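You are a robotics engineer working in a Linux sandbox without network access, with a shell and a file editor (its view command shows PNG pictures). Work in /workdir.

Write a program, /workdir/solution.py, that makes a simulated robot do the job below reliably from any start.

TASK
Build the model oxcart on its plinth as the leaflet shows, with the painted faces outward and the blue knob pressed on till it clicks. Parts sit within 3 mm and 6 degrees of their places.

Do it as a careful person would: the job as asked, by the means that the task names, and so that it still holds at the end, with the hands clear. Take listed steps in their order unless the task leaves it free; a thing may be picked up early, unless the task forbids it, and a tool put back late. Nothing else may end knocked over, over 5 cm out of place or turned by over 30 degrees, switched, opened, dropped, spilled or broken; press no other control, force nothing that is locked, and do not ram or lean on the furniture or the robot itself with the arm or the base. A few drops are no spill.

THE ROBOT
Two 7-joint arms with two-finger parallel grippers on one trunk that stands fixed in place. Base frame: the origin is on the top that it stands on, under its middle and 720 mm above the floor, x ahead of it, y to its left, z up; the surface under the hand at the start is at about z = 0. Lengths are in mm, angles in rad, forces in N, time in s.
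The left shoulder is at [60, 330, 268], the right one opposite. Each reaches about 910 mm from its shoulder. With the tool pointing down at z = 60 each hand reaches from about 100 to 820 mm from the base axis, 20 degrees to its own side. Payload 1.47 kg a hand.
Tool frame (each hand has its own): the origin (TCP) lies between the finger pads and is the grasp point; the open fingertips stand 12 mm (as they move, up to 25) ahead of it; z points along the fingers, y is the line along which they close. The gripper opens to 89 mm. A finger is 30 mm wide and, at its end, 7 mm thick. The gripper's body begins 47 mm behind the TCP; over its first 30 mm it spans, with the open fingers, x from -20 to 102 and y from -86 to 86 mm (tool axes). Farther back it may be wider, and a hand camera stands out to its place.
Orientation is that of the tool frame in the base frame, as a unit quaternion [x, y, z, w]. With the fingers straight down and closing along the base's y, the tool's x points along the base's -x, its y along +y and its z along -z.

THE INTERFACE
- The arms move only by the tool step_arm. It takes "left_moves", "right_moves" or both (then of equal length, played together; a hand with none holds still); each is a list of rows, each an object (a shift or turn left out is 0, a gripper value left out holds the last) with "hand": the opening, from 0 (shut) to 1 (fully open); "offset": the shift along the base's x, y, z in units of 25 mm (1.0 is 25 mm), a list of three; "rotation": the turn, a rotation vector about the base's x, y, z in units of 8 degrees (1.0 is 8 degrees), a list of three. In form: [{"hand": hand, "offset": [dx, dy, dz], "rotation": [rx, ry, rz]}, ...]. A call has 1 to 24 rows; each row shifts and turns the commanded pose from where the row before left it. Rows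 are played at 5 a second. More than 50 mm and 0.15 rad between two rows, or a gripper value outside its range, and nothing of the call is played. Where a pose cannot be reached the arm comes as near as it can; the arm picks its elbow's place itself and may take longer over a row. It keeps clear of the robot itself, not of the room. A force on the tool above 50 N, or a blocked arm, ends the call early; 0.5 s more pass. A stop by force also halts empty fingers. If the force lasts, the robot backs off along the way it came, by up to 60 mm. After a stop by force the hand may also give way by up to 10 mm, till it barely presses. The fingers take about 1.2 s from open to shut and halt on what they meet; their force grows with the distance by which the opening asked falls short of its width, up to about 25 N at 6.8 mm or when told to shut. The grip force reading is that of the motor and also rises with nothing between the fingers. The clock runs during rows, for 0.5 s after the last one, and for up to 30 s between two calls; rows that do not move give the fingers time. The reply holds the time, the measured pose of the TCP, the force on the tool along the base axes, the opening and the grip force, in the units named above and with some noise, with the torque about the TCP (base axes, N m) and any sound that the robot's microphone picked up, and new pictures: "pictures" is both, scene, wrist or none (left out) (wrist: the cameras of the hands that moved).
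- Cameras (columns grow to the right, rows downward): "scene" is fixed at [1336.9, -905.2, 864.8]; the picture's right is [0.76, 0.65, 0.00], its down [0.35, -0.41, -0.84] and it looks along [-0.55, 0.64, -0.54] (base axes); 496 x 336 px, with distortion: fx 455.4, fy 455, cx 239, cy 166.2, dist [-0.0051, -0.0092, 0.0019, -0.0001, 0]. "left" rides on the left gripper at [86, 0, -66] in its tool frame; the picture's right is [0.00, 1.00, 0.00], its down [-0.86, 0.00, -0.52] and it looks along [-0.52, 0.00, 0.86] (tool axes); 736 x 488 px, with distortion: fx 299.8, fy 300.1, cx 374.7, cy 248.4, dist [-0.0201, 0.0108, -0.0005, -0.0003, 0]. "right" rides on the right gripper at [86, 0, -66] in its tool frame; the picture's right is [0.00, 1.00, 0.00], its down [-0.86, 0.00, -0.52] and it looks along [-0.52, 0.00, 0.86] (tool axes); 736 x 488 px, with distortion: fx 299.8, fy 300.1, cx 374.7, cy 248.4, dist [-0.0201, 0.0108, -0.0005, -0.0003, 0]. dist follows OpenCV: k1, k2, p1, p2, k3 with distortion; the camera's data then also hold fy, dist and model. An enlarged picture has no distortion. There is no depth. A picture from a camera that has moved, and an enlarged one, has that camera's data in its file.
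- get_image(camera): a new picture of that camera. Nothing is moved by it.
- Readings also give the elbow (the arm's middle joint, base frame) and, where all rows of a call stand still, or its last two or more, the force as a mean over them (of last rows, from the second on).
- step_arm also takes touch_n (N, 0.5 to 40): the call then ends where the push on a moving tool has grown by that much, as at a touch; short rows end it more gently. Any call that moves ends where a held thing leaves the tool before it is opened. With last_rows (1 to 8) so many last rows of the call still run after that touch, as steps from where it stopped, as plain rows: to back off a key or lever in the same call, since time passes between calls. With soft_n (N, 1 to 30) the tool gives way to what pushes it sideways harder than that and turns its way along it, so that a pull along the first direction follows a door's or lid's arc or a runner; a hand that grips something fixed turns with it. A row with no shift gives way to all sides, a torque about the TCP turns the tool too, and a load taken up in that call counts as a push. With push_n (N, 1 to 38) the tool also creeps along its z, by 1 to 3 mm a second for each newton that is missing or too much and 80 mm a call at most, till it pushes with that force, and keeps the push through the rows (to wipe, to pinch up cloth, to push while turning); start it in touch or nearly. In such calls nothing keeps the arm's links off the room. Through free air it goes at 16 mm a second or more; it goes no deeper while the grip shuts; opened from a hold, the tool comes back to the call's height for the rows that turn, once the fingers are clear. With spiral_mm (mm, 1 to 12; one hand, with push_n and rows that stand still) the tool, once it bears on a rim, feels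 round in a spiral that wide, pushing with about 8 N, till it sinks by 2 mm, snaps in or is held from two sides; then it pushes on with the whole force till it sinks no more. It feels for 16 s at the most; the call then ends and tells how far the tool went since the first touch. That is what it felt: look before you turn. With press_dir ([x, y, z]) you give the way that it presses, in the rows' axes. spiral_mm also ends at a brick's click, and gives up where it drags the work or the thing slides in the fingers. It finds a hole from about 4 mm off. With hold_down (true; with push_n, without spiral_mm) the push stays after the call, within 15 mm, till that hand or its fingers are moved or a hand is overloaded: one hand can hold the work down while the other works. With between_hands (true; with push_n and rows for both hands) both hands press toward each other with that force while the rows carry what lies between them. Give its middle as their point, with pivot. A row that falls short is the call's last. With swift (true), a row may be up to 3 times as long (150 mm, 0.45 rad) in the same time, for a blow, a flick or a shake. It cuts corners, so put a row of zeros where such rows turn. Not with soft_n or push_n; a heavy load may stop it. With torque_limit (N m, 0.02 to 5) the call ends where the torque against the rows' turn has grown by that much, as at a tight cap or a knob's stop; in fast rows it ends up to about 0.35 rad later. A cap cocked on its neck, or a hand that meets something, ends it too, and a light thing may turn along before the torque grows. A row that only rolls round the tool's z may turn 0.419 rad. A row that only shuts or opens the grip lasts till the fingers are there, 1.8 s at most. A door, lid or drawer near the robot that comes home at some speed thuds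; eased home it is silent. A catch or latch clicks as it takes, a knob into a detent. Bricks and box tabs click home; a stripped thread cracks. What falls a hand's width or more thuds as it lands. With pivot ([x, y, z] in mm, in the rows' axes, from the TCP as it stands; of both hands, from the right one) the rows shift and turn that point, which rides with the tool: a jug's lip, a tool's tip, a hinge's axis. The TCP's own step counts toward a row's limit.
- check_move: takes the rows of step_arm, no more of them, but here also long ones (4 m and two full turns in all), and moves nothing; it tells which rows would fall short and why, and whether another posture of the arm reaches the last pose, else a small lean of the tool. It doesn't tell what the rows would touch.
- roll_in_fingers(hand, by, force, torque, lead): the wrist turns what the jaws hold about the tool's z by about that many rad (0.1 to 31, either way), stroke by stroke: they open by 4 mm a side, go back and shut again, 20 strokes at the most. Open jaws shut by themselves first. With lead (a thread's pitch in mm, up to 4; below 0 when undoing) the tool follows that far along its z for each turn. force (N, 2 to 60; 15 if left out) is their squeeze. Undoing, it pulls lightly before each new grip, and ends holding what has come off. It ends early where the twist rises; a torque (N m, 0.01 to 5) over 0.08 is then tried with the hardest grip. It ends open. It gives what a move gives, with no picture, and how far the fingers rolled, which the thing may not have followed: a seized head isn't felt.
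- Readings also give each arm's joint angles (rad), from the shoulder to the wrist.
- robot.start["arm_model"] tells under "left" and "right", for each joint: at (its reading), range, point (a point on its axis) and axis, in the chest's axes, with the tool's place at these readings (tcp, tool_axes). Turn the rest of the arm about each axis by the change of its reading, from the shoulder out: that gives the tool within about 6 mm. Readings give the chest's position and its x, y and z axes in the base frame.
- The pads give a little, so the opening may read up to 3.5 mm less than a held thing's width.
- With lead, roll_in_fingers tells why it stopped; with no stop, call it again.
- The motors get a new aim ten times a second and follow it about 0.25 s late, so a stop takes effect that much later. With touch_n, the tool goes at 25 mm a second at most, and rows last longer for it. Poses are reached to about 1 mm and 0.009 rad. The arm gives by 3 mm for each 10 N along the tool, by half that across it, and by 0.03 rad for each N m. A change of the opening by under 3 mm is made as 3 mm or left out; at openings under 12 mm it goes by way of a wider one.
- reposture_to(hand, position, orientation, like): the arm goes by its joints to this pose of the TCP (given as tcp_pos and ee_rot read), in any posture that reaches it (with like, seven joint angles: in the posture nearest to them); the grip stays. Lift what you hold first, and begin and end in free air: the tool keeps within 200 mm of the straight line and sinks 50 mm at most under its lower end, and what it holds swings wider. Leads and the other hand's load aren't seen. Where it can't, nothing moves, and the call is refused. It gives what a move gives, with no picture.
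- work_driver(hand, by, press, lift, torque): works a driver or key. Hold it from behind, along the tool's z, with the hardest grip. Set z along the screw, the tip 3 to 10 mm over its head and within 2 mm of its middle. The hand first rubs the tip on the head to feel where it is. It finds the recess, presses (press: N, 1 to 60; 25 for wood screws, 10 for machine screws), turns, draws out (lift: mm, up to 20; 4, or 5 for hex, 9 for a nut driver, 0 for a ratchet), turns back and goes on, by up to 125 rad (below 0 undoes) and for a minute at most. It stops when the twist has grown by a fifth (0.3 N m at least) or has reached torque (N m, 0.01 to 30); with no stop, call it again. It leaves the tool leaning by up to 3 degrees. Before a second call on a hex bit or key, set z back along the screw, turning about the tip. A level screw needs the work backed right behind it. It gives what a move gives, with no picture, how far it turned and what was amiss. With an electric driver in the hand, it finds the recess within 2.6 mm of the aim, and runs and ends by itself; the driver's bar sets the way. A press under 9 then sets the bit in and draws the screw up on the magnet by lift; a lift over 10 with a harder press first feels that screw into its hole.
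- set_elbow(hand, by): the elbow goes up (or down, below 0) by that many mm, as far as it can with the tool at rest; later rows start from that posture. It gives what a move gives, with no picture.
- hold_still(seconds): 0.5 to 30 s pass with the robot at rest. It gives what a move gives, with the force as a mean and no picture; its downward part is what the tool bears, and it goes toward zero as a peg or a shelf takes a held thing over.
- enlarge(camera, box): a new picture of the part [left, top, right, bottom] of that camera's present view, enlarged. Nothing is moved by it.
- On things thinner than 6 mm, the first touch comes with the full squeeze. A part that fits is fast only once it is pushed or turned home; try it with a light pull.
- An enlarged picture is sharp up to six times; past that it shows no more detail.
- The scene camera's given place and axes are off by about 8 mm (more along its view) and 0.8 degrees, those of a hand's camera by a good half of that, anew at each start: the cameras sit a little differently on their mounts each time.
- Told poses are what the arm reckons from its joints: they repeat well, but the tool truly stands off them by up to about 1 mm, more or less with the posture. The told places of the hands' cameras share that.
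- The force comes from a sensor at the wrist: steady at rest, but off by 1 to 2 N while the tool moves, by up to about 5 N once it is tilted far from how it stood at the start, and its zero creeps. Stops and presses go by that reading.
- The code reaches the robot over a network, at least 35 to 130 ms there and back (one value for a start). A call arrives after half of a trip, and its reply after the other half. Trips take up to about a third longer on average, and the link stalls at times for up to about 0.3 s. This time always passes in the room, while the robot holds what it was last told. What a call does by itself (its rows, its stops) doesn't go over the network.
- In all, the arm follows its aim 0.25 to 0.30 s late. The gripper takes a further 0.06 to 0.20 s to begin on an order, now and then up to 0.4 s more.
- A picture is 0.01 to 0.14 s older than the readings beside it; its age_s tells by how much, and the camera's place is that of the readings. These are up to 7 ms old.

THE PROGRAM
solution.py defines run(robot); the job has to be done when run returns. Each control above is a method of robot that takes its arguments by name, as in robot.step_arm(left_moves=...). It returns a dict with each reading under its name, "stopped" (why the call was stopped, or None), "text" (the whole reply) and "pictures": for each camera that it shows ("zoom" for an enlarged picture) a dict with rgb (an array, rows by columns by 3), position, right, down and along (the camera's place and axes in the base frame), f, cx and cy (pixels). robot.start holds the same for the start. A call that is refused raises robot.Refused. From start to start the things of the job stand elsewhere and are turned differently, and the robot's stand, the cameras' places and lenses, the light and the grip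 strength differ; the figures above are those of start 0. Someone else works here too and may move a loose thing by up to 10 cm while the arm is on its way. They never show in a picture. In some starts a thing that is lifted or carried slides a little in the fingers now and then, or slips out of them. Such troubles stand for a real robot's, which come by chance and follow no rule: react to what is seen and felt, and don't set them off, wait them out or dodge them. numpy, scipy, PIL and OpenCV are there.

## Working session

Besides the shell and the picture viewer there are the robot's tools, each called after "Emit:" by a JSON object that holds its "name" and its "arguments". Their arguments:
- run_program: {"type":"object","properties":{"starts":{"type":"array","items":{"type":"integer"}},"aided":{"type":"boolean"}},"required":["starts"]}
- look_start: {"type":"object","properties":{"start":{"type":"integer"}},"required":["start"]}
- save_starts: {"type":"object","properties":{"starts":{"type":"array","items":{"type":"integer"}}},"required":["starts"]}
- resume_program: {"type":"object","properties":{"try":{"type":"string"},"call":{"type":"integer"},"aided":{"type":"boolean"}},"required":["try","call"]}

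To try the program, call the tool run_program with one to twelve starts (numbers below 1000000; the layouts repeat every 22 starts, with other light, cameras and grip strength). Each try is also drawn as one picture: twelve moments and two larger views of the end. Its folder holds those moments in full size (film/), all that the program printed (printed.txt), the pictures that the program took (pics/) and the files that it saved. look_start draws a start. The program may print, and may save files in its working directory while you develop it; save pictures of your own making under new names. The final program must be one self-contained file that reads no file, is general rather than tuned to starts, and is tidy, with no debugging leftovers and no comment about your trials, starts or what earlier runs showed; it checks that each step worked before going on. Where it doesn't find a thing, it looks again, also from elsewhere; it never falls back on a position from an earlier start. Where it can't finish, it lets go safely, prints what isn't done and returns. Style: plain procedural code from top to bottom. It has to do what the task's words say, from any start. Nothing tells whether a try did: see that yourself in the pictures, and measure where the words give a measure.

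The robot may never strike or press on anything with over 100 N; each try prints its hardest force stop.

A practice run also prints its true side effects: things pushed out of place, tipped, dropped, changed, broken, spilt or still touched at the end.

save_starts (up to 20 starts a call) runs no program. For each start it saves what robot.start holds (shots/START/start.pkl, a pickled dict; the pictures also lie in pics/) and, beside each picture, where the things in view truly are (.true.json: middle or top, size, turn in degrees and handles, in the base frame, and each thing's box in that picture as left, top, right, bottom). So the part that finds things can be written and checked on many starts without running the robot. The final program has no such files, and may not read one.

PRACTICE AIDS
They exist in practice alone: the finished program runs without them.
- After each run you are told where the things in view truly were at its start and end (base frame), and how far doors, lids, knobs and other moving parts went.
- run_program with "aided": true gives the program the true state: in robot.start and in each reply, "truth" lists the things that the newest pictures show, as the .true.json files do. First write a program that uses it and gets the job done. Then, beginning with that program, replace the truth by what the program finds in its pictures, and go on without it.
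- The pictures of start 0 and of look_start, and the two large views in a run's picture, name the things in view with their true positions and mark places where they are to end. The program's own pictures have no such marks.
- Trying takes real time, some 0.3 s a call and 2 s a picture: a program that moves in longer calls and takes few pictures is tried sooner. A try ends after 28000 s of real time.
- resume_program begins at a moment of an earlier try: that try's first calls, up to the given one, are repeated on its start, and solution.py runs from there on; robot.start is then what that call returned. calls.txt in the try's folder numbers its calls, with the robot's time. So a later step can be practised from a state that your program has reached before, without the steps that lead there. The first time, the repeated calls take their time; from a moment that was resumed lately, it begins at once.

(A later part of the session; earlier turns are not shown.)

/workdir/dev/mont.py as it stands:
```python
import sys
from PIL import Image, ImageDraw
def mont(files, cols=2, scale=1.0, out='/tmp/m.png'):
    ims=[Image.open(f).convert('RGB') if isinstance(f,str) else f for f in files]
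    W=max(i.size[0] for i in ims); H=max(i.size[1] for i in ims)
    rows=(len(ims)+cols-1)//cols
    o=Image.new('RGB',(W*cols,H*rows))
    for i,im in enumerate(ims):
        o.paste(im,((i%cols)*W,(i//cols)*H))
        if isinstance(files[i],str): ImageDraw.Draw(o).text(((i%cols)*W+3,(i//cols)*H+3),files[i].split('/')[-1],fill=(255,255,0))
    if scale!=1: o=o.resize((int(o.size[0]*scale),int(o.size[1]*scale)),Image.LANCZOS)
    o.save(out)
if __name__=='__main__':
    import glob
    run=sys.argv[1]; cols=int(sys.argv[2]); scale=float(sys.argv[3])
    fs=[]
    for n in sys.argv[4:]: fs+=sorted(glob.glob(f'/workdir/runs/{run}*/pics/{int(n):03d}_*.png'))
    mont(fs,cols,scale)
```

Emit:
{"name": "run_program", "arguments": {"starts": [44,45,46,47,48,49,50,53,54,56,57,58]}}

```text
start 44: the program ran to its end; ended at 1370 s after 822 calls; force stops 0; side effects: none; picture: runs/028_start44/film.png
truly, at the start (base frame, mm): dark plinth middle [472.0, -19.0, 37.0], turned 88.0 degrees; red chassis middle [488.0, -289.0, 40.0], turned 92.0 degrees; painted wheel middle [513.0, -373.0, 63.0], turned -178.0 degrees; brass linchpin middle [664.0, -118.0, 21.0], turned -145.0 degrees; painted wheel middle [507.0, -203.0, 63.0], turned 2.0 degrees; brass linchpin middle [678.0, -12.0, 21.0], turned -22.0 degrees; cart floor middle [447.0, 161.0, 21.0], turned 90.0 degrees; painted cart side middle [450.0, 268.0, 50.0], turned -90.0 degrees; painted cart side middle [450.0, 313.0, 50.0], turned 90.0 degrees; painted end gate middle [414.0, 363.0, 37.0], turned -180.0 degrees; painted end gate middle [514.0, 364.0, 37.0], turned -180.0 degrees; little coffee sack middle [454.0, 473.0, 37.0], turned -59.0 degrees; little coffee sack middle [603.0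, 411.0, 40.0], turned -154.0 degrees; yellow tie bar middle [561.0, 186.0, 14.0], turned 90.0 degrees; yellow tie bar middle [603.0, 186.0, 14.0], turned 90.0 degrees; green yoke middle [648.0, 186.0, 20.0], turned 90.0 degrees
truly, at the end (base frame, mm): dark plinth middle [472.0, -19.0, 37.0], turned 88.0 degrees; red chassis middle [510.0, -21.0, 85.0], turned 88.0 degrees; painted wheel middle [419.0, -84.0, 71.0], turned 177.0 degrees; brass linchpin middle [419.0, -104.0, 80.0], turned 167.0 degrees; painted wheel middle [424.0, 51.0, 71.0], turned -3.0 degrees; brass linchpin middle [425.0, 69.0, 81.0], turned -155.0 degrees; cart floor middle [422.0, -17.0, 88.0], turned 87.0 degrees; painted cart side middle [425.0, 25.0, 123.0], turned 87.0 degrees; painted cart side middle [420.0, -59.0, 123.0], turned -93.0 degrees; painted end gate middle [360.0, -14.0, 122.0], turned 87.0 degrees; painted end gate middle [484.0, -20.0, 122.0], turned 87.0 degrees; little coffee sack middle [451.0, -18.0, 130.0], turned -35.0 degrees; little coffee sack middle [394.0, -18.0, 130.0], turned -7.0 degrees; yellow tie bar middle [485.0, -20.0, 157.0], turned -93.0 degrees; yellow tie bar middle [361.0, -14.0, 157.0], turned -93.0 degrees; green yoke middle [597.0, -25.0, 87.0], turned -93.0 degrees
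The oxcart is built and the knob has clicked.
built 16 calls 822 cpu 241 285:put bar

start 45: the program ran to its end; ended at 1394 s after 834 calls; force stops 0; side effects: none; picture: runs/028_start45/film.png
truly, at the start (base frame, mm): dark plinth middle [490.0, -78.0, 37.0], turned 92.0 degrees; red chassis middle [477.0, -354.0, 40.0], turned 86.0 degrees; painted wheel middle [493.0, -441.0, 63.0], turned 176.0 degrees; brass linchpin middle [652.0, -228.0, 29.0], turned -172.0 degrees; painted wheel middle [505.0, -270.0, 63.0], turned -4.0 degrees; brass linchpin middle [654.0, -14.0, 21.0], turned -42.0 degrees; cart floor middle [437.0, 130.0, 21.0], turned 90.0 degrees; painted cart side middle [440.0, 238.0, 50.0], turned -90.0 degrees; painted cart side middle [440.0, 282.0, 50.0], turned 90.0 degrees; painted end gate middle [405.0, 333.0, 37.0], turned 180.0 degrees; painted end gate middle [505.0, 333.0, 37.0], turned 180.0 degrees; little coffee sack middle [257.0, 363.0, 37.0], turned 76.0 degrees; little coffee sack middle [451.0, 398.0, 37.0], turned -169.0 degrees; yellow tie bar middle [321.0, 264.0, 6.0], turned 82.0 degrees; yellow tie bar middle [670.0, 411.0, 6.0], turned -69.0 degrees; green yoke middle [652.0, 184.0, 20.0], turned -93.0 degrees
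truly, at the end (base frame, mm): dark plinth middle [490.0, -78.0, 37.0], turned 92.0 degrees; red chassis middle [529.0, -76.0, 85.0], turned 92.0 degrees; painted wheel middle [443.0, -147.0, 71.0], turned -178.0 degrees; brass linchpin middle [438.0, 8.0, 80.0], turned -120.0 degrees; painted wheel middle [438.0, -13.0, 71.0], turned 2.0 degrees; brass linchpin middle [443.0, -167.0, 80.0], turned -30.0 degrees; cart floor middle [441.0, -80.0, 88.0], turned 92.0 degrees; painted cart side middle [440.0, -38.0, 123.0], turned 92.0 degrees; painted cart side middle [443.0, -122.0, 123.0], turned -88.0 degrees; painted end gate middle [379.0, -81.0, 122.0], turned -88.0 degrees; painted end gate middle [504.0, -78.0, 122.0], turned 92.0 degrees; little coffee sack middle [413.0, -81.0, 130.0], turned -148.0 degrees; little coffee sack middle [470.0, -79.0, 130.0], turned -133.0 degrees; yellow tie bar middle [379.0, -82.0, 157.0], turned -88.0 degrees; yellow tie bar middle [503.0, -78.0, 157.0], turned 92.0 degrees; green yoke middle [617.0, -73.0, 87.0], turned -89.0 degrees
The oxcart is built and the knob has clicked.
built 16 calls 834 cpu 275

start 46: the program ran to its end; ended at 1609 s after 965 calls; force stops 0; side effects: none; picture: runs/028_start46/film.png
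truly, at the start (base frame, mm): dark plinth middle [482.0, -70.0, 37.0], turned 90.0 degrees; red chassis middle [479.0, -351.0, 40.0], turned 87.0 degrees; painted wheel middle [496.0, -437.0, 63.0], turned 177.0 degrees; brass linchpin middle [534.0, -498.0, 21.0], turned 126.0 degrees; painted wheel middle [506.0, -267.0, 63.0], turned -3.0 degrees; brass linchpin middle [641.0, -414.0, 29.0], turned -101.0 degrees; cart floor middle [426.0, 125.0, 21.0], turned 87.0 degrees; painted cart side middle [434.0, 233.0, 50.0], turned -93.0 degrees; painted cart side middle [436.0, 277.0, 50.0], turned 87.0 degrees; painted end gate middle [404.0, 330.0, 37.0], turned 177.0 degrees; painted end gate middle [504.0, 325.0, 37.0], turned 177.0 degrees; little coffee sack middle [625.0, 75.0, 45.0], turned -93.0 degrees; little coffee sack middle [599.0, 432.0, 37.0], turned 118.0 degrees; yellow tie bar middle [541.0, 145.0, 14.0], turned 87.0 degrees; yellow tie bar middle [648.0, 187.0, 14.0], turned 79.0 degrees; green yoke middle [323.0, 420.0, 12.0], turned 16.0 degrees
truly, at the end (base frame, mm): dark plinth middle [497.0, -71.0, 37.0], turned 89.0 degrees; red chassis middle [536.0, -71.0, 85.0], turned 89.0 degrees; painted wheel middle [447.0, -136.0, 71.0], turned 179.0 degrees; painted wheel middle [448.0, -3.0, 71.0], turned -1.0 degrees; brass linchpin middle [447.0, -157.0, 80.0], turned -144.0 degrees; cart floor middle [448.0, -71.0, 88.0], turned 89.0 degrees; painted cart side middle [449.0, -29.0, 123.0], turned 89.0 degrees; painted cart side middle [448.0, -113.0, 123.0], turned -91.0 degrees; painted end gate middle [387.0, -69.0, 122.0], turned 89.0 degrees; painted end gate middle [510.0, -73.0, 122.0], turned 89.0 degrees; little coffee sack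 middle [476.0, -71.0, 130.0], turned -93.0 degrees; little coffee sack middle [421.0, -70.0, 130.0], turned -35.0 degrees; yellow tie bar middle [511.0, -72.0, 157.0], turned -91.0 degrees; yellow tie bar middle [387.0, -70.0, 157.0], turned 89.0 degrees; green yoke middle [624.0, -73.0, 87.0], turned -92.0 degrees; blue knob middle [623.0, -73.0, 108.0], turned -13.0 degrees
The oxcart is built and the knob has clicked.
built 16 calls 965 cpu 266 296:put bar 898:front sack does not sit in its place 908:front sack does not sit in its place

start 47: the program ran to its end; ended at 1523 s after 855 calls; force stops 0; side effects: none; picture: runs/028_start47/film.png
truly, at the start (base frame, mm): dark plinth middle [512.0, -65.0, 37.0], turned -90.0 degrees; red chassis middle [465.0, -330.0, 40.0], turned 91.0 degrees; painted wheel middle [488.0, -415.0, 63.0], turned -179.0 degrees; brass linchpin middle [632.0, -518.0, 21.0], turned -53.0 degrees; painted wheel middle [486.0, -244.0, 63.0], turned 1.0 degrees; brass linchpin middle [576.0, -463.0, 29.0], turned -163.0 degrees; cart floor middle [428.0, 123.0, 21.0], turned 89.0 degrees; painted cart side middle [433.0, 231.0, 50.0], turned -91.0 degrees; painted cart side middle [434.0, 275.0, 50.0], turned 89.0 degrees; painted end gate middle [400.0, 327.0, 37.0], turned 179.0 degrees; painted end gate middle [500.0, 325.0, 37.0], turned 179.0 degrees; little coffee sack middle [644.0, 234.0, 45.0], turned 177.0 degrees; little coffee sack middle [666.0, 382.0, 37.0], turned -29.0 degrees; yellow tie bar middle [542.0, 146.0, 14.0], turned 89.0 degrees; yellow tie bar middle [584.0, 145.0, 14.0], turned 89.0 degrees; green yoke middle [497.0, 432.0, 12.0], turned -11.0 degrees
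truly, at the end (base frame, mm): dark plinth middle [512.0, -65.0, 37.0], turned -90.0 degrees; red chassis middle [474.0, -65.0, 85.0], turned -90.0 degrees; painted wheel middle [562.0, -133.0, 71.0], turned 179.0 degrees; brass linchpin middle [562.0, -152.0, 81.0], turned -84.0 degrees; painted wheel middle [563.0, 3.0, 71.0], turned 0.0 degrees; brass linchpin middle [563.0, 22.0, 81.0], turned -29.0 degrees; cart floor middle [562.0, -65.0, 88.0], turned 90.0 degrees; painted cart side middle [563.0, -22.0, 123.0], turned 90.0 degrees; painted cart side middle [562.0, -107.0, 123.0], turned -90.0 degrees; painted end gate middle [625.0, -65.0, 122.0], turned -90.0 degrees; painted end gate middle [501.0, -65.0, 122.0], turned 89.0 degrees; little coffee sack middle [591.0, -65.0, 130.0], turned 153.0 degrees; little coffee sack middle [536.0, -65.0, 130.0], turned 175.0 degrees; yellow tie bar middle [501.0, -64.0, 157.0], turned 90.0 degrees; yellow tie bar middle [624.0, -65.0, 157.0], turned -91.0 degrees; green yoke middle [387.0, -64.0, 87.0], turned 89.0 degrees
The oxcart is built and the knob has clicked.
built 16 calls 855 cpu 278 283:put bar

start 48: the program ran to its end; ended at 1454 s after 876 calls; force stops 0; side effects: none; picture: runs/028_start48/film.png
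truly, at the start (base frame, mm): dark plinth middle [490.0, -15.0, 37.0], turned 90.0 degrees; red chassis middle [485.0, -271.0, 40.0], turned 90.0 degrees; painted wheel middle [507.0, -357.0, 63.0], turned 180.0 degrees; brass linchpin middle [620.0, -469.0, 21.0], turned -67.0 degrees; painted wheel middle [508.0, -186.0, 63.0], turned 0.0 degrees; brass linchpin middle [702.0, -374.0, 21.0], turned -11.0 degrees; cart floor middle [437.0, 180.0, 21.0], turned 90.0 degrees; painted cart side middle [440.0, 288.0, 50.0], turned -90.0 degrees; painted cart side middle [440.0, 332.0, 50.0], turned 90.0 degrees; painted end gate middle [405.0, 383.0, 37.0], turned 180.0 degrees; painted end gate middle [505.0, 383.0, 37.0], turned 180.0 degrees; little coffee sack middle [534.0, 457.0, 37.0], turned 92.0 degrees; little coffee sack middle [302.0, 448.0, 37.0], turned 171.0 degrees; yellow tie bar middle [682.0, 161.0, 6.0], turned 91.0 degrees; yellow tie bar middle [325.0, 86.0, 6.0], turned 82.0 degrees; green yoke middle [689.0, 339.0, 12.0], turned 100.0 degrees
truly, at the end (base frame, mm): dark plinth middle [490.0, -15.0, 37.0], turned 90.0 degrees; red chassis middle [529.0, -13.0, 85.0], turned 91.0 degrees; painted wheel middle [440.0, 53.0, 71.0], turned 0.0 degrees; brass linchpin middle [440.0, 73.0, 80.0], turned 79.0 degrees; painted wheel middle [441.0, -81.0, 71.0], turned -179.0 degrees; brass linchpin middle [442.0, -101.0, 80.0], turned -23.0 degrees; cart floor middle [441.0, -14.0, 88.0], turned 90.0 degrees; painted cart side middle [441.0, 27.0, 123.0], turned 90.0 degrees; painted cart side middle [441.0, -56.0, 123.0], turned -90.0 degrees; painted end gate middle [503.0, -14.0, 122.0], turned 90.0 degrees; painted end gate middle [379.0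, -15.0, 122.0], turned 90.0 degrees; little coffee sack middle [469.0, -14.0, 130.0], turned -173.0 degrees; little coffee sack middle [413.0, -15.0, 130.0], turned -2.0 degrees; yellow tie bar middle [379.0, -15.0, 157.0], turned -90.0 degrees; yellow tie bar middle [504.0, -14.0, 157.0], turned 90.0 degrees; green yoke middle [617.0, -13.0, 87.0], turned 91.0 degrees
The oxcart is built and the knob has clicked.
built 16 calls 876 cpu 267

start 49: the program ran to its end; ended at 1434 s after 843 calls; force stops 0; side effects: none; picture: runs/028_start49/film.png
truly, at the start (base frame, mm): dark plinth middle [469.0, -59.0, 37.0], turned 92.0 degrees; red chassis middle [485.0, -345.0, 40.0], turned 90.0 degrees; painted wheel middle [508.0, -431.0, 63.0], turned 180.0 degrees; brass linchpin middle [592.0, -498.0, 21.0], turned -155.0 degrees; painted wheel middle [508.0, -260.0, 63.0], turned 0.0 degrees; brass linchpin middle [401.0, -189.0, 21.0], turned -135.0 degrees; cart floor middle [437.0, 130.0, 21.0], turned 90.0 degrees; painted cart side middle [440.0, 238.0, 50.0], turned -90.0 degrees; painted cart side middle [440.0, 282.0, 50.0], turned 90.0 degrees; painted end gate middle [405.0, 333.0, 37.0], turned 180.0 degrees; painted end gate middle [505.0, 333.0, 37.0], turned 180.0 degrees; little coffee sack middle [556.0, 430.0, 37.0], turned -81.0 degrees; little coffee sack middle [632.0, 350.0, 45.0], turned 7.0 degrees; yellow tie bar middle [551.0, 155.0, 14.0], turned 90.0 degrees; yellow tie bar middle [593.0, 155.0, 14.0], turned 90.0 degrees; green yoke middle [659.0, -44.0, 12.0], turned -76.0 degrees
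truly, at the end (base frame, mm): dark plinth middle [469.0, -59.0, 37.0], turned 92.0 degrees; red chassis middle [508.0, -59.0, 85.0], turned 91.0 degrees; painted wheel middle [420.0, -127.0, 71.0], turned -179.0 degrees; painted wheel middle [418.0, 6.0, 71.0], turned 2.0 degrees; brass linchpin middle [418.0, 26.0, 80.0], turned 19.0 degrees; cart floor middle [420.0, -61.0, 88.0], turned 91.0 degrees; painted cart side middle [419.0, -19.0, 123.0], turned 91.0 degrees; painted cart side middle [421.0, -103.0, 123.0], turned -89.0 degrees; painted end gate middle [358.0, -62.0, 122.0], turned 91.0 degrees; painted end gate middle [482.0, -60.0, 122.0], turned 91.0 degrees; little coffee sack middle [392.0, -62.0, 130.0], turned 128.0 degrees; little coffee sack middle [447.0, -61.0, 130.0], turned 11.0 degrees; yellow tie bar middle [482.0, -60.0, 157.0], turned 91.0 degrees; yellow tie bar middle [358.0, -62.0, 157.0], turned 91.0 degrees; green yoke middle [595.0, -58.0, 87.0], turned -90.0 degrees; blue knob middle [595.0, -58.0, 108.0], turned 34.0 degrees
The oxcart is built and the knob has clicked.
built 16 calls 843 cpu 262 281:put bar

start 50: the program ran to its end; ended at 1513 s after 879 calls; force stops 0; side effects: none; picture: runs/028_start50/film.png
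truly, at the start (base frame, mm): dark plinth middle [461.0, -70.0, 37.0], turned 92.0 degrees; red chassis middle [486.0, -344.0, 40.0], turned 90.0 degrees; painted wheel middle [509.0, -430.0, 63.0], turned -180.0 degrees; brass linchpin middle [687.0, -317.0, 21.0], turned 50.0 degrees; painted wheel middle [508.0, -259.0, 63.0], turned 0.0 degrees; brass linchpin middle [691.0, -122.0, 21.0], turned -95.0 degrees; cart floor middle [437.0, 130.0, 21.0], turned 90.0 degrees; painted cart side middle [440.0, 238.0, 50.0], turned -90.0 degrees; painted cart side middle [440.0, 282.0, 50.0], turned 90.0 degrees; painted end gate middle [405.0, 333.0, 37.0], turned 180.0 degrees; painted end gate middle [505.0, 333.0, 37.0], turned 180.0 degrees; little coffee sack middle [558.0, 264.0, 45.0], turned 92.0 degrees; little coffee sack middle [505.0, 422.0, 37.0], turned 52.0 degrees; yellow tie bar middle [551.0, 155.0, 14.0], turned 90.0 degrees; yellow tie bar middle [694.0, 307.0, 6.0], turned -94.0 degrees; green yoke middle [675.0, 65.0, 12.0], turned 76.0 degrees
truly, at the end (base frame, mm): dark plinth middle [459.0, -70.0, 37.0], turned 92.0 degrees; red chassis middle [497.0, -71.0, 85.0], turned 91.0 degrees; painted wheel middle [408.0, -6.0, 71.0], turned 1.0 degrees; brass linchpin middle [410.0, -159.0, 81.0], turned 14.0 degrees; painted wheel middle [410.0, -139.0, 72.0], turned 3.0 degrees; brass linchpin middle [407.0, 14.0, 80.0], turned 69.0 degrees; cart floor middle [409.0, -73.0, 88.0], turned 91.0 degrees; painted cart side middle [409.0, -30.0, 123.0], turned 91.0 degrees; painted cart side middle [410.0, -115.0, 123.0], turned -89.0 degrees; painted end gate middle [347.0, -73.0, 122.0], turned -89.0 degrees; painted end gate middle [471.0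, -71.0, 122.0], turned -89.0 degrees; little coffee sack middle [382.0, -74.0, 130.0], turned -132.0 degrees; little coffee sack middle [437.0, -72.0, 130.0], turned 44.0 degrees; yellow tie bar middle [472.0, -72.0, 157.0], turned -89.0 degrees; yellow tie bar middle [348.0, -74.0, 157.0], turned -89.0 degrees; green yoke middle [585.0, -70.0, 87.0], turned -89.0 degrees
The oxcart is built and the knob has clicked.
built 16 calls 879 cpu 252 286:put bar

start 53: the program ran to its end; ended at 1616 s after 937 calls; force stops 0; side effects: none; picture: runs/028_start53/film.png
truly, at the start (base frame, mm): dark plinth middle [470.0, -89.0, 37.0], turned 90.0 degrees; red chassis middle [485.0, -345.0, 40.0], turned 90.0 degrees; painted wheel middle [508.0, -431.0, 63.0], turned 180.0 degrees; brass linchpin middle [490.0, -518.0, 21.0], turned 104.0 degrees; painted wheel middle [508.0, -260.0, 63.0], turned 0.0 degrees; brass linchpin middle [685.0, -211.0, 21.0], turned -34.0 degrees; cart floor middle [422.0, 124.0, 21.0], turned 88.0 degrees; painted cart side middle [429.0, 232.0, 50.0], turned -92.0 degrees; painted cart side middle [430.0, 276.0, 50.0], turned 88.0 degrees; painted end gate middle [397.0, 328.0, 37.0], turned 178.0 degrees; painted end gate middle [497.0, 325.0, 37.0], turned 178.0 degrees; little coffee sack middle [356.0, 410.0, 37.0], turned 32.0 degrees; little coffee sack middle [626.0, 399.0, 23.0], turned 2.0 degrees; yellow tie bar middle [626.0, 266.0, 14.0], turned 6.0 degrees; yellow tie bar middle [579.0, 144.0, 14.0], turned 88.0 degrees; green yoke middle [685.0, 167.0, 8.0], turned 105.0 degrees
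truly, at the end (base frame, mm): dark plinth middle [470.0, -89.0, 37.0], turned 90.0 degrees; red chassis middle [509.0, -91.0, 85.0], turned 89.0 degrees; painted wheel middle [422.0, -22.0, 71.0], turned -2.0 degrees; brass linchpin middle [419.0, -175.0, 81.0], turned 103.0 degrees; painted wheel middle [419.0, -155.0, 71.0], turned 179.0 degrees; cart floor middle [420.0, -89.0, 88.0], turned 88.0 degrees; painted cart side middle [421.0, -47.0, 123.0], turned 89.0 degrees; painted cart side middle [419.0, -131.0, 123.0], turned -92.0 degrees; painted end gate middle [483.0, -92.0, 122.0], turned -91.0 degrees; painted end gate middle [358.0, -87.0, 122.0], turned 89.0 degrees; little coffee sack middle [448.0, -90.0, 130.0], turned -40.0 degrees; little coffee sack middle [392.0, -89.0, 130.0], turned 163.0 degrees; yellow tie bar middle [358.0, -88.0, 157.0], turned 89.0 degrees; yellow tie bar middle [483.0, -91.0, 157.0], turned 89.0 degrees; green yoke middle [596.0, -93.0, 87.0], turned 89.0 degrees; blue knob middle [596.0, -93.0, 108.0], turned -118.0 degrees
The oxcart is built and the knob has clicked.
built 16 calls 937 cpu 380

start 54: the program ran to its end; ended at 1556 s after 874 calls; force stops 0; side effects: cart sack2 on the floor; picture: runs/028_start54/film.png
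truly, at the start (base frame, mm): dark plinth middle [477.0, -85.0, 37.0], turned 91.0 degrees; red chassis middle [489.0, -353.0, 40.0], turned 87.0 degrees; painted wheel middle [506.0, -440.0, 63.0], turned 177.0 degrees; brass linchpin middle [651.0, -90.0, 21.0], turned -96.0 degrees; painted wheel middle [516.0, -269.0, 63.0], turned -3.0 degrees; brass linchpin middle [679.0, -171.0, 21.0], turned 109.0 degrees; cart floor middle [437.0, 130.0, 21.0], turned 90.0 degrees; painted cart side middle [440.0, 238.0, 50.0], turned -90.0 degrees; painted cart side middle [440.0, 282.0, 50.0], turned 90.0 degrees; painted end gate middle [405.0, 333.0, 37.0], turned 180.0 degrees; painted end gate middle [505.0, 333.0, 37.0], turned 180.0 degrees; little coffee sack middle [455.0, 433.0, 37.0], turned -57.0 degrees; little coffee sack middle [651.0, 155.0, 45.0], turned -14.0 degrees; yellow tie bar middle [551.0, 155.0, 14.0], turned 90.0 degrees; yellow tie bar middle [646.0, 61.0, 6.0], turned -178.0 degrees; green yoke middle [589.0, 437.0, 12.0], turned 171.0 degrees
truly, at the end (base frame, mm): dark plinth middle [477.0, -85.0, 37.0], turned 91.0 degrees; red chassis middle [515.0, -84.0, 85.0], turned 91.0 degrees; painted wheel middle [428.0, -152.0, 71.0], turned -178.0 degrees; brass linchpin middle [429.0, -173.0, 81.0], turned -132.0 degrees; painted wheel middle [425.0, -19.0, 71.0], turned 2.0 degrees; brass linchpin middle [425.0, 1.0, 80.0], turned -103.0 degrees; cart floor middle [426.0, -86.0, 88.0], turned 91.0 degrees; painted cart side middle [426.0, -45.0, 123.0], turned 91.0 degrees; painted cart side middle [428.0, -128.0, 123.0], turned -89.0 degrees; painted end gate middle [364.0, -88.0, 122.0], turned -89.0 degrees; painted end gate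 middle [489.0, -85.0, 122.0], turned 91.0 degrees; little coffee sack middle [455.0, -86.0, 130.0], turned -68.0 degrees; little coffee sack middle [1037.0, 177.0, -696.0], turned -82.0 degrees; yellow tie bar middle [627.0, 270.0, 14.0], turned 90.0 degrees; yellow tie bar middle [646.0, 61.0, 6.0], turned -178.0 degrees; green yoke middle [589.0, 437.0, 12.0], turned 171.0 degrees
built 11 calls 874 cpu 350 286:put bar 547:sack is not where it was 616:sack is not where it was 741:ck is nowhere to be seen

start 56: the program ran to its end; ended at 1490 s after 870 calls; force stops 0; side effects: none; picture: runs/028_start56/film.png
truly, at the start (base frame, mm): dark plinth middle [475.0, -26.0, 37.0], turned 89.0 degrees; red chassis middle [485.0, -295.0, 40.0], turned 90.0 degrees; painted wheel middle [508.0, -381.0, 63.0], turned 180.0 degrees; brass linchpin middle [690.0, -86.0, 21.0], turned -91.0 degrees; painted wheel middle [508.0, -210.0, 63.0], turned 0.0 degrees; brass linchpin middle [663.0, -456.0, 21.0], turned -79.0 degrees; cart floor middle [432.0, 177.0, 21.0], turned 91.0 degrees; painted cart side middle [433.0, 285.0, 50.0], turned -89.0 degrees; painted cart side middle [432.0, 330.0, 50.0], turned 91.0 degrees; painted end gate middle [397.0, 380.0, 37.0], turned -179.0 degrees; painted end gate middle [497.0, 381.0, 37.0], turned -179.0 degrees; little coffee sack middle [560.0, 320.0, 45.0], turned 91.0 degrees; little coffee sack middle [636.0, 405.0, 45.0], turned 62.0 degrees; yellow tie bar middle [550.0, 155.0, 14.0], turned 95.0 degrees; yellow tie bar middle [588.0, 205.0, 14.0], turned 91.0 degrees; green yoke middle [652.0, 212.0, 20.0], turned 80.0 degrees
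truly, at the end (base frame, mm): dark plinth middle [475.0, -26.0, 37.0], turned 89.0 degrees; red chassis middle [514.0, -26.0, 85.0], turned 90.0 degrees; painted wheel middle [426.0, 42.0, 71.0], turned 179.0 degrees; brass linchpin middle [426.0, -112.0, 80.0], turned -111.0 degrees; painted wheel middle [426.0, -91.0, 71.0], turned 0.0 degrees; cart floor middle [426.0, -25.0, 88.0], turned 90.0 degrees; painted cart side middle [426.0, 17.0, 123.0], turned 90.0 degrees; painted cart side middle [426.0, -67.0, 123.0], turned -90.0 degrees; painted end gate middle [487.0, -25.0, 122.0], turned -90.0 degrees; painted end gate middle [363.0, -25.0, 122.0], turned 90.0 degrees; little coffee sack middle [454.0, -25.0, 130.0], turned -102.0 degrees; little coffee sack middle [397.0, -24.0, 130.0], turned -45.0 degrees; yellow tie bar middle [488.0, -25.0, 157.0], turned 90.0 degrees; yellow tie bar middle [364.0, -25.0, 157.0], turned 90.0 degrees; green yoke middle [602.0, -26.0, 87.0], turned -90.0 degrees; blue knob middle [602.0, -26.0, 108.0], turned 176.0 degrees
The oxcart is built and the knob has clicked.
built 16 calls 870 cpu 265 288:put bar

start 57: the program ran to its end; ended at 2180 s after 1083 calls; force stops 0; side effects: none; picture: runs/028_start57/film.png
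truly, at the start (base frame, mm): dark plinth middle [468.0, -18.0, 37.0], turned -89.0 degrees; red chassis middle [476.0, -312.0, 40.0], turned 84.0 degrees; painted wheel middle [490.0, -399.0, 63.0], turned 174.0 degrees; brass linchpin middle [613.0, -324.0, 29.0], turned -31.0 degrees; painted wheel middle [507.0, -229.0, 63.0], turned -6.0 degrees; brass linchpin middle [668.0, -128.0, 21.0], turned -9.0 degrees; cart floor middle [443.0, 178.0, 21.0], turned 90.0 degrees; painted cart side middle [447.0, 285.0, 50.0], turned -90.0 degrees; painted cart side middle [447.0, 330.0, 50.0], turned 90.0 degrees; painted end gate middle [413.0, 381.0, 37.0], turned 180.0 degrees; painted end gate middle [513.0, 380.0, 37.0], turned 180.0 degrees; little coffee sack middle [564.0, 481.0, 37.0], turned 61.0 degrees; little coffee sack middle [639.0, 234.0, 45.0], turned -89.0 degrees; yellow tie bar middle [580.0, 178.0, 14.0], turned 97.0 degrees; yellow tie bar middle [461.0, 469.0, 6.0], turned 53.0 degrees; green yoke middle [668.0, 13.0, 12.0], turned 109.0 degrees
truly, at the end (base frame, mm): dark plinth middle [468.0, -18.0, 37.0], turned -89.0 degrees; red chassis middle [430.0, -20.0, 85.0], turned -88.0 degrees; painted wheel middle [520.0, -84.0, 72.0], turned 2.0 degrees; brass linchpin middle [516.0, 69.0, 80.0], turned -146.0 degrees; painted wheel middle [516.0, 49.0, 71.0], turned 2.0 degrees; brass linchpin middle [521.0, -104.0, 80.0], turned -40.0 degrees; cart floor middle [518.0, -17.0, 88.0], turned 92.0 degrees; painted cart side middle [517.0, 25.0, 123.0], turned 91.0 degrees; painted cart side middle [519.0, -59.0, 123.0], turned -88.0 degrees; painted end gate middle [580.0, -15.0, 122.0], turned 92.0 degrees; painted end gate middle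 [456.0, -19.0, 122.0], turned 92.0 degrees; little coffee sack middle [490.0, -18.0, 130.0], turned -32.0 degrees; little coffee sack middle [545.0, -15.0, 130.0], turned 99.0 degrees; yellow tie bar middle [456.0, -18.0, 157.0], turned -89.0 degrees; yellow tie bar middle [579.0, -15.0, 157.0], turned -89.0 degrees; green yoke middle [342.0, -22.0, 87.0], turned 92.0 degrees
Stopped: the knob did not come between the fingers. Not done: knob, the knob's click
built 15 calls 1083 cpu 1627 739:put yoke 749:yoke lay askew in the fingers 824:put knob 831:rip was found in which the knob can  844:knob did not come between the finger

start 58: the program ran to its end; ended at 1368 s after 834 calls; force stops 0; side effects: none; picture: runs/028_start58/film.png
truly, at the start (base frame, mm): dark plinth middle [479.0, -61.0, 37.0], turned 85.0 degrees; red chassis middle [493.0, -337.0, 40.0], turned 91.0 degrees; painted wheel middle [517.0, -422.0, 63.0], turned -179.0 degrees; brass linchpin middle [456.0, -509.0, 21.0], turned -2.0 degrees; painted wheel middle [514.0, -251.0, 63.0], turned 1.0 degrees; brass linchpin middle [509.0, -211.0, 29.0], turned -90.0 degrees; cart floor middle [437.0, 130.0, 21.0], turned 90.0 degrees; painted cart side middle [440.0, 238.0, 50.0], turned -90.0 degrees; painted cart side middle [440.0, 282.0, 50.0], turned 90.0 degrees; painted end gate middle [405.0, 333.0, 37.0], turned 180.0 degrees; painted end gate middle [505.0, 333.0, 37.0], turned 180.0 degrees; little coffee sack middle [572.0, 184.0, 45.0], turned 64.0 degrees; little coffee sack middle [248.0, 330.0, 37.0], turned -111.0 degrees; yellow tie bar middle [559.0, 408.0, 6.0], turned 27.0 degrees; yellow tie bar middle [641.0, 333.0, 14.0], turned -176.0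 degrees; green yoke middle [670.0, 189.0, 19.0], turned 59.0 degrees
truly, at the end (base frame, mm): dark plinth middle [479.0, -61.0, 37.0], turned 85.0 degrees; red chassis middle [517.0, -67.0, 85.0], turned 84.0 degrees; painted wheel middle [422.0, -123.0, 71.0], turned 174.0 degrees; brass linchpin middle [419.0, -143.0, 80.0], turned -15.0 degrees; painted wheel middle [437.0, 11.0, 71.0], turned 173.0 degrees; cart floor middle [430.0, -57.0, 88.0], turned 84.0 degrees; painted cart side middle [435.0, -15.0, 123.0], turned 84.0 degrees; painted cart side middle [426.0, -98.0, 123.0], turned -96.0 degrees; painted end gate middle [491.0, -63.0, 122.0], turned 84.0 degrees; painted end gate middle [368.0, -51.0, 122.0], turned 84.0 degrees; little coffee sack middle [459.0, -60.0, 130.0], turned -3.0 degrees; little coffee sack middle [402.0, -55.0, 130.0], turned 41.0 degrees; yellow tie bar middle [369.0, -50.0, 157.0], turned 84.0 degrees; yellow tie bar middle [492.0, -63.0, 157.0], turned 84.0 degrees; green yoke middle [605.0, -76.0, 87.0], turned 85.0 degrees; blue knob middle [604.0, -76.0, 108.0], turned -152.0 degrees
The oxcart is built and the knob has clicked.
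built 16 calls 834 cpu 251
```

```bash
cd /workdir/dev; cat lg ev om.py; ./ev 028_start54 | tail -40
```

```text
#!/bin/bash
# lg RUN from to [width]: log lines between two calls, without holds
awk -v a=$2 -v b=$3 '/^   [0-9]+ /{n=$1} n>=a&&n<=b' /workdir/runs/$1/log.txt | grep -v -E '^   [0-9]+ hold' | sed -E 's/([0-9])\.([] ])/\1\2/g; s/ +/ /g; s/\[ /[/g; s/ \]/]/g; s/touch_n=/t/' | cut -c1-${4:-170}
#!/bin/bash
# ev RUN [maxlines]: events
grep -E '^==|TROUBLE|confirm|put_down| take ' /workdir/runs/$1/log.txt | sed -E 's/([0-9])\.([] ])/\1\2/g; s/ +/ /g; s/\[ /[/g; s/ \]/]/g' | cut -c1-150 | head -${2:-40}
import sys,glob
from mont import mont
fs=[f for n in sys.argv[4:] for f in glob.glob(f'/workdir/runs/{sys.argv[1]}/o{int(n):04d}.jpg')] if sys.argv[1]!='t' else [f'/tmp/rp/o{int(n):04d}.jpg' for n in sys.argv[4:]]
from PIL import Image
mont([Image.open(f) for f in fs],int(sys.argv[2]),float(sys.argv[3]))
== chassis call 50 cpu 115
 take chassis right [401 -349.1 26.5 -3.3 0.1] tool [442.9 -351.4 41.6 -3.3 0.1] cost 0.00 open 34 cpu 116
 confirm chassis [0.54 -0.2 -0.52 0.1 0.09 -0.04] [0.49 -0.15 -0.42 0.11 0.1 -0.05] [0.98 0.84 817]
== left wheel call 91 cpu 118
 take wheel right [516.4 -270.3 63.4 -3.6 0.4] tool [516 -270.3 106.3 -3.6 0.4] cost 0.07 open 29.4 cpu 119
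 confirm left wheel [-0.19 0.82 -1.03 0.04 -0 -0.42] [0.01 0.68 -0.18 -0.07 -0 -0.41] [0.92 0.67 545]
== right wheel call 144 cpu 123
 take wheel right [506.5 -440.6 63.3 177 0.3] tool [506.4 -440.4 106.2 -3 0.3] cost 0.00 open 29.4 cpu 123
 confirm right wheel [-0.21 -0.64 -0.66 -0.04 0 0.04] [-0.24 -0.56 -0.54 -0.04 -0 -0] [0.96 0.79 492]
== left pin call 193 cpu 126
 take pin right [680.1 -171.9 0.9 -43.4 0.6] tool [685.9 -181.9 49.5 121.7 14.5] cost 2.31 open 30.8 cpu 132
 confirm left pin [-0.62 0.25 0.54 0.77 3.48 -0.04] [0.14 -0.05 0.21 0.27 0.93 -0] [0.82 0.71 70]
== right pin call 234 cpu 135
 take pin right [652.2 -90.9 0.7 142.5 0.6] tool [659 -100.2 49.3 127.6 14.6] cost 2.09 open 30.8 cpu 141
 confirm right pin [-0.09 -0.2 -0.09 -0.18 1.65 -0.01] [0.08 -0.07 -0.07 0.05 0.87 -0] [0.89 0.63 83]
== floor call 272 cpu 144
 take bar left [551.9 154.3 7.9 -0 0.4] tool [551.7 154.3 36.1 90 0.4] cost 1.06 open 34 cpu 145
 put_down bar
 confirm floor [-0.4 -0.46 -0.05 -0.02 -0.27 -0.21] [-0.22 -0.37 -0.08 0 -0.12 -0.15] [0.97 0.51 468]
== left side call 369 cpu 148
 take side left [440.8 234.5 19.7 -180 0.2] tool [440.7 234.7 83.5 0 0.2] cost 2.23 open 25.6 cpu 153
 confirm left side [-0.04 -0.76 0.44 -0.55 -0.03 0] [-0.02 -0.45 0.33 -0.27 -0.04 -0.03] [0.98 0.83 713]
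== right side call 412 cpu 158
 take side left [440.1 285.9 20.1 0.5 0] tool [440 286 83.8 0.5 0] cost 2.45 open 25.6 cpu 163
 confirm right side [-0.05 -0.55 0.59 -0.53 0.02 0.15] [-0.02 -0.23 0.47 -0.27 -0.03 0.07] [0.97 0.74 564]
== front gate call 457 cpu 168
 take gate left [507 334.1 7.9 0.2 0.2] tool [507 334.2 55.6 0.2 0.2] cost 0.34 open 24.4 cpu 169
 confirm front gate [3.26 -0.1 -0.17 0.01 -3.01 -0.1] [0.31 -0.08 -0.15 -0.01 0.1 -0.17] [0.91 0.61 113]
== rear gate call 501 cpu 173
 take gate left [409.7 333.9 6.7 0.6 0.1] tool [409.6 334 54.4 0.6 0.1] cost 0.35 open 24.4 cpu 174
 confirm rear gate [1.1 -0.19 0.18 0.16 -1.18 -0.29] [0.1 -0.09 0.04 -0.04 -0.11 -0.14] [0.77 0.55 105]
== front sack call 541 cpu 178
 take sack left [652.1 154.2 7.6 120.9 0.3] tool [651.9 154.6 89.3 -59.1 0.3] cost 0.34 open 47 cpu 179
 TROUBLE 547 the sack is not where it was
== front sack call 568 cpu 185
 take sack left [455.9 432.7 -0.2 -168.5 0.4] tool [455.7 433.3 81.5 11.5 0.4] cost 0.34 open 47 cpu 265
 confirm front sack [0.11 -0.18 -0.23 -0.43 0.41 -0] [0.09 -0.03 0.01 -0.16 0.1 -0] [0.81 0.65 255]
== rear sack call 610 cpu 271
 take sack left [456.1 432.5 -0.7 68.8 0.6] tool [456 433.3 81.1 -111.2 0.6] cost 0.34 open 47 cpu 271
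 TROUBLE 616 the sack is not where it was
```

```bash
cd /workdir/src; cat g_look.py
```

```text
# ---------------------------------------------------------------- looking

LOOSE_PARTS = ("yoke", "bar", "bar", "sack", "sack", "knob", "pin", "pin")
# Views of the left half of the table: the spot looked at, the heading from which, and the lean.
SURVEY = [(380, 400, 180, 35), (540, 240, 135, 35), (540, 400, 90, 20), (520, 40, 45, 20),
          (620, 240, 0, 20), (470, 300, 315, 10), (380, 80, 270, 35), (460, 320, 225, 35)]
CONVINCING = 0.22


def look(hand, zoom_on=None):
    """A view from a hand's camera: all of it, or enlarged about a spot."""
    call("hold_still", seconds=0.5)
    if zoom_on is None:
        view = make_view(hand, call("get_image", camera=hand)["pictures"][hand], STATE["stances"])
        STATE["lenses"][hand] = dict(hand=hand, lens=view["lens"], on_tool=view["on_tool"], size=np.array(view["rgb"].shape[1::-1]))
        return view
    whole = dict(STATE["lenses"][hand], stances=STATE["stances"])
    part = whole["size"] * np.clip(100 / np.linalg.norm(camera_pose(whole)[:3, 3] - zoom_on), 0.25, 0.6)
    corner = np.clip(project(whole, inverse(camera_pose(whole)), zoom_on) - part / 2, 0, whole["size"] - part)
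    return make_view(hand, call("enlarge", camera=hand, box=[int(n) for n in (*corner, *corner + part)])["pictures"]["zoom"], STATE["stances"])


def viewpoint(spot, heading, lean, distance):
    """The tool pose whose camera sees a spot from this heading, lean and distance."""
    return shift(*spot) @ turn(Z, heading) @ turn(Y, lean - 20) @ DOWN @ shift(*-CAMERA_AT - distance * turn(Y, -20)[:3, 2])


def go_and_see(hand, targets, eyes, distances, sweep=()):
    """Puts a free hand where its camera sees these points, from a direction unlike those of the given eyes.

    It keeps out of the sweep, the (shape, pose) pairs through which the other hand is going to move.
    """
    around, options, spot = surroundings(hand), [], targets.mean(0)
    around["cloud"] = np.concatenate([around["cloud"]] + [carry(pose, shape["cloud"]) for shape, pose in sweep])
    set_width(hand, WIDEST)
    for heading, lean, distance in itertools.product(range(0, 360, 30), (15, 35, 55), distances):
        pose = viewpoint(spot, heading, lean, distance)
        eye = carry(pose, CAMERA_AT)
        alike = max([(unit(eye - spot) @ unit(earlier - spot)) ** 2 for earlier in eyes], default=0)
        cost = 4 * max(alike - 0.3, 0) + 6 * hidden(targets, eye, around["shapes"]).mean() + distance / 150 + abs(lean - 35) / 100
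        options.append((cost + apart(tool(hand), pose)[1] / 600, pose))
    for _, pose in sorted(options, key=lambda option: option[0]):
        angles = angles_for(hand, pose)
        if angles is not None and strain(hand, angles) < 1 and load_gap(hand, pose, around, 30) == 30 and arm_gap(hand, angles, around) > 30:
            try:
                travel(hand, pose)
                return True
            except NoWay:
                continue
    return False


def views_of(spot, count, distances, enlarged=False):
    """Views of a spot from several directions, by the free hand that is nearest to it."""
    hand = HANDS[int(spot[1] < 0)]
    hand = other(hand) if held_by(hand) else hand
    park(other(hand))
    views = []
    while len(views) < count and go_and_see(hand, spot + 6 * np.r_[np.eye(3), -np.eye(3)[:2]], [camera_pose(view)[:3, 3] for view in views], distances):
        views.append(look(hand, spot if enlarged else None))
    return views


def survey_views():
    """Views of the whole table, each hand seeing its own half."""
    views = []
    for hand, side in zip(HANDS, SIGNS):
        park(other(hand))
        for x, y, heading, lean in SURVEY * (not held_by(hand)):
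            set_width(hand, WIDEST)
            try:
                travel(hand, viewpoint((x, side * y, 0), side * heading, lean, 370))
                views.append(look(hand))
            except Trouble:
                continue
    return views


def find(kind, views, area, anyhow=False, hints=()):
    """A thing of this kind that is not yet known, or None. A doubtful one is looked at from nearer by."""
    tried = []
    for score, thing in search(kind, views, area, anyhow, hints):
        spot = centre_of(thing)
        if score > 2 * CONVINCING or score > CONVINCING and shape_of(kind)["radius"] > 150:
            return thing
        if score > -0.03 and all(np.linalg.norm(spot - earlier) > 30 for earlier in tried):
            tried.append(spot)
            reach = 15 + shape_of(kind)["radius"] / 2
            closer = views_of(spot, 3, (190, 250, 320) if reach < 70 else (370,), reach < 30)
            for score, thing in search(kind, closer, np.array([spot[:2] - reach, spot[:2] + reach]), reach < 70, [pose_of(thing)])[:1]:
                if score > CONVINCING:
                    return thing
    return None


def find_anywhere(kind, views):
    """Finds a thing in these views of the table or else in new ones."""
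    for attempt in range(3):
        thing = find(kind, views, table_area(), attempt > 0 and shape_of(kind)["radius"] < 150)
        if thing:
            return thing
        if attempt == 1:
            views = [view for spot in itertools.product((330, 620), (-420, -140, 140, 420)) for view in views_of(np.r_[spot, 0], 2, (300,))]
    raise Trouble(f"a {kind} is nowhere to be seen")


def find_table(views):
    """Fits the table's edges, and with them the higher table and the mill that stand to its left."""
    tables, fits = STATE["tables"], []
    for aside in (-45, -15, 15, 45):
        tables["step"] = np.array([0, aside, 0, 0, 0, 0.0])
        adjust(views, [tables], [tables], (30, 20, 12, 6, 3))
        fits.append((agreement(tables, views)[0], tables["step"]))
    tables["step"] = max(fits, key=lambda fit: fit[0])[1]


def survey():
    """Learns how the cameras sit and where all things are."""
    views, fingers = survey_views(), []
    for hand in HANDS:
        own = [view for view in views if view["hand"] == hand]
        balance_colours(own)
        fingers.append(calibrate_on_fingers(own))
    find_table(views)
    for tray, parts in HOLDERS.items():
        holder = find_anywhere("full_" + tray, views)
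        seat(holder, None, pose_of(holder), RESTING)["kind"] = tray
        STATE["things"] += [holder] + [seat(dict(kind=kind), holder, place, slack((1.5, 1, 0.7), (2, 1, 1))) for kind, place in parts]
    STATE["built"]["plinth"] = find_anywhere("plinth", views)
    STATE["things"].append(STATE["built"]["plinth"])
    things = STATE["things"][1:]
    adjust(views, things, things + errors_in(views) + list(STATE["mounts"].values()), (6, 4, 3, 2, 2), fingers)
    for kind in ("leaflet", *LOOSE_PARTS):
        STATE["things"].append(find_anywhere(kind, views))


def find_again(thing):
    """Looks for a lost thing, first near the spot where it was and then all over the table."""
    near = centre_of(thing)[:2]
    views = views_of(np.r_[np.clip(near, (300, -480), (660, 480)), 20], 3, (300, 350))
    area = np.clip([near - 180, near + 180], *table_area())
    found = (find(thing["kind"], views, area, False, [pose_of(thing)]) or find(thing["kind"], views, area, True)
             or find_anywhere(thing["kind"], survey_views()))
    thing.update(found, lost=False)
```

```bash
cd /workdir/dev; ./lg 028_start54 538 620 190 | grep -v -E ' (repo|step[0-9]+) .*w88.8 ' | head -70; python om.py 028_start54 2 0.9 547 616; ls ../runs/028_start54 | head -100 | tr '\n' ' '
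```

```text
 fit [539, 541] plinth[0.2 -0.1 -0 0 0 -0][0.97 0.65 132] gate[-0 -1.6 1 -1.2 -0.2 -0.5][0.81 0.55 115]
 confirm rear gate [1.1 -0.19 0.18 0.16 -1.18 -0.29] [0.1 -0.09 0.04 -0.04 -0.11 -0.14] [0.77 0.55 105]
== front sack call 541 cpu 178
 take sack left [652.1 154.2 7.6 120.9 0.3] tool [651.9 154.6 89.3 -59.1 0.3] cost 0.34 open 47 cpu 179
 543 step1 l[364.3 -89.7 220.6 91.5 0.5] w59.9 F[0.3 0 -0.3] 
 544 repo l[651.7 154.4 171 -58.9 0.5] w59.9 F[-0.2 0 0] 
 545 step1 t12 l[651.5 155.2 143.9 -58.9 0.6] w59.9 F[0.2 0.2 0] 
 fit [547] sack[0.7 0.6 -0.4 0.1 -0.6 -0][0.19 0.01 131]
 TROUBLE 547 the sack is not where it was
 search sack 3 0.11[465 409 30 -153 44] 0.11[465 404 27 -149 44] 0.09[465 410 30 -152 44] cpu 181
 search sack 3 0.67[456 433 -0 -168 0] 0.67[456 433 -0 31 1] 0.66[456 433 -0 -90 0] cpu 185
== front sack call 568 cpu 185
 take sack left [455.9 432.7 -0.2 -168.5 0.4] tool [455.7 433.3 81.5 11.5 0.4] cost 0.34 open 47 cpu 265
 569 step1 l[433.2 361.6 162.1 -149.9 35.3] w59.9 F[-0 0.1 0] 
 571 repo l[455.3 433.5 136.3 11.4 0.4] w59.9 F[-0.2 0.1 -0.4] 
 fit [573] sack[0.1 -0.7 0 -0.9 0.3 0][0.61 0.62 88]
 574 step1 l[455.2 433.5 136.3 11.5 0.4] w46.8 F[-0.2 0.3 -0.2] 
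 576 step3 t12 l[455 432.2 111.6 11.4 0.6] w46.8 F[-0.3 0.3 -0.6] 
 577 step11 t6 l[455.2 432.5 82.2 11.5 0.6] w46.8 F[-0.4 0.2 -0.2] 
 578 step1 l[455.1 432.5 82.3 11.5 0.6] w27.2 F[-0.2 0.2 -0.1] 
 580 step11 t12 l[455.1 432.3 143.7 11.5 0.6] w27.2 F[-0.1 0.3 -0.8] 
 581 step24 l[454.7 145.7 175.7 6 0.4] w27.2 F[-0.2 0 -0.4] 
 582 step23 l[455.2 -84.8 262.6 1.5 0.1] w27.2 F[-0.1 0.4 -0.4] 
 583 step1 t12 l[455.3 -84.9 254.9 1.6 0.1] w27.2 F[-0.2 0.1 -0.2] 
 fit [588, 590] plinth[-0 -0.7 -0 -0.1 -0 -0.1][0.96 0.66 111] sack[0.5 0.7 0.1 0.1 -0.5 -0][0.92 0.86 199]
 591 step3 t12 l[455.8 -84.5 237.5 1.6 0.1] w27.2 F[0.2 0.1 -0.1] 
 fit [593, 595] plinth[-0.1 0.2 -0 0 0 -0][0.95 0.69 109] sack[-0.1 0 -0 -0.1 -0.1 -0][0.92 0.85 215]
 596 step8 t12 l[455.3 -84.6 180.1 1.5 0.5] w27.2 F[0 0.4 -0.3] 
 598 step1 t12 l[454.4 -85.9 180.1 1.5 0.6] w27.2 F[0.1 0.2 -0.7] 
 before [0.8 -0.6 0 0.1 0 0]
 600 step4 t4 l[454.6 -86.1 175.6 1.5 0.5] w27.2 F[0 0.1 0.4] 
 after [0.6 -0.8 0 0.1 0 0] left -0.3
 602 step1 l[454.6 -86 175.6 1.5 0.6] w47.3 F[-0 0.1 -0.2] 
 604 step6 t12 l[454.4 -86 230.9 1.5 0.6] w47.3 F[-0.1 0.3 -0.7] 
 605 step1 l[454.1 -85.7 230.3 1.5 0.6] w60.5 F[0 0 -0.1] 
 fit [608, 610] plinth[-0.2 -0.1 -0 0 0 -0][0.95 0.69 106] sack[0.3 0.3 0 0.5 -0.4 -0][0.83 0.65 254]
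 confirm front sack [0.11 -0.18 -0.23 -0.43 0.41 -0] [0.09 -0.03 0.01 -0.16 0.1 -0] [0.81 0.65 255]
== rear sack call 610 cpu 271
 take sack left [456.1 432.5 -0.7 68.8 0.6] tool [456 433.3 81.1 -111.2 0.6] cost 0.34 open 47 cpu 271
 614 repo l[455.7 433.6 136.2 -111.1 0.6] w60.5 F[-0.2 0.3 -0.5] 
 fit [616] sack[0.5 -0.2 0.7 -0.3 -0.7 0][0.29 0.02 131]
 TROUBLE 616 the sack is not where it was
calls.txt film film.png log.txt o0056.jpg o0069.jpg o0071.jpg o0074.jpg o0076.jpg o0089.jpg o0091.jpg o0096.jpg o0109.jpg o0111.jpg o0114.jpg o0116.jpg o0131.jpg o0133.jpg o0142.jpg o0144.jpg o0148.jpg o0160.jpg o0162.jpg o0165.jpg o0167.jpg o0180.jpg o0182.jpg o0191.jpg o0193.jpg o0198.jpg o0212.jpg o0214.jpg o0217.jpg o0219.jpg o0232.jpg o0234.jpg o0240.jpg o0252.jpg o0254.jpg o0257.jpg o0259.jpg o0270.jpg o0272.jpg o0279.jpg o0298.jpg o0305.jpg o0315.jpg o0317.jpg o0341.jpg o0343.jpg o0347.jpg o0349.jpg o0353.jpg o0355.jpg o0369.jpg o0373.jpg o0390.jpg o0392.jpg o0395.jpg o0397.jpg o0410.jpg o0412.jpg o0416.jpg o0429.jpg o0431.jpg o0434.jpg o0436.jpg o0455.jpg o0457.jpg o0463.jpg o0476.jpg o0478.jpg o0481.jpg o0483.jpg o0499.jpg o0501.jpg o0507.jpg o0520.jpg o0522.jpg o0525.jpg o0527.jpg o0539.jpg o0541.jpg o0547.jpg o0573.jpg o0588.jpg o0590.jpg o0593.jpg o0595.jpg o0608.jpg o0610.jpg o0616.jpg pics printed.txt replies.pkl s_chassis.pkl s_end.pkl s_floor.pkl s_front_gate.pkl s_front_sack.pkl 
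```

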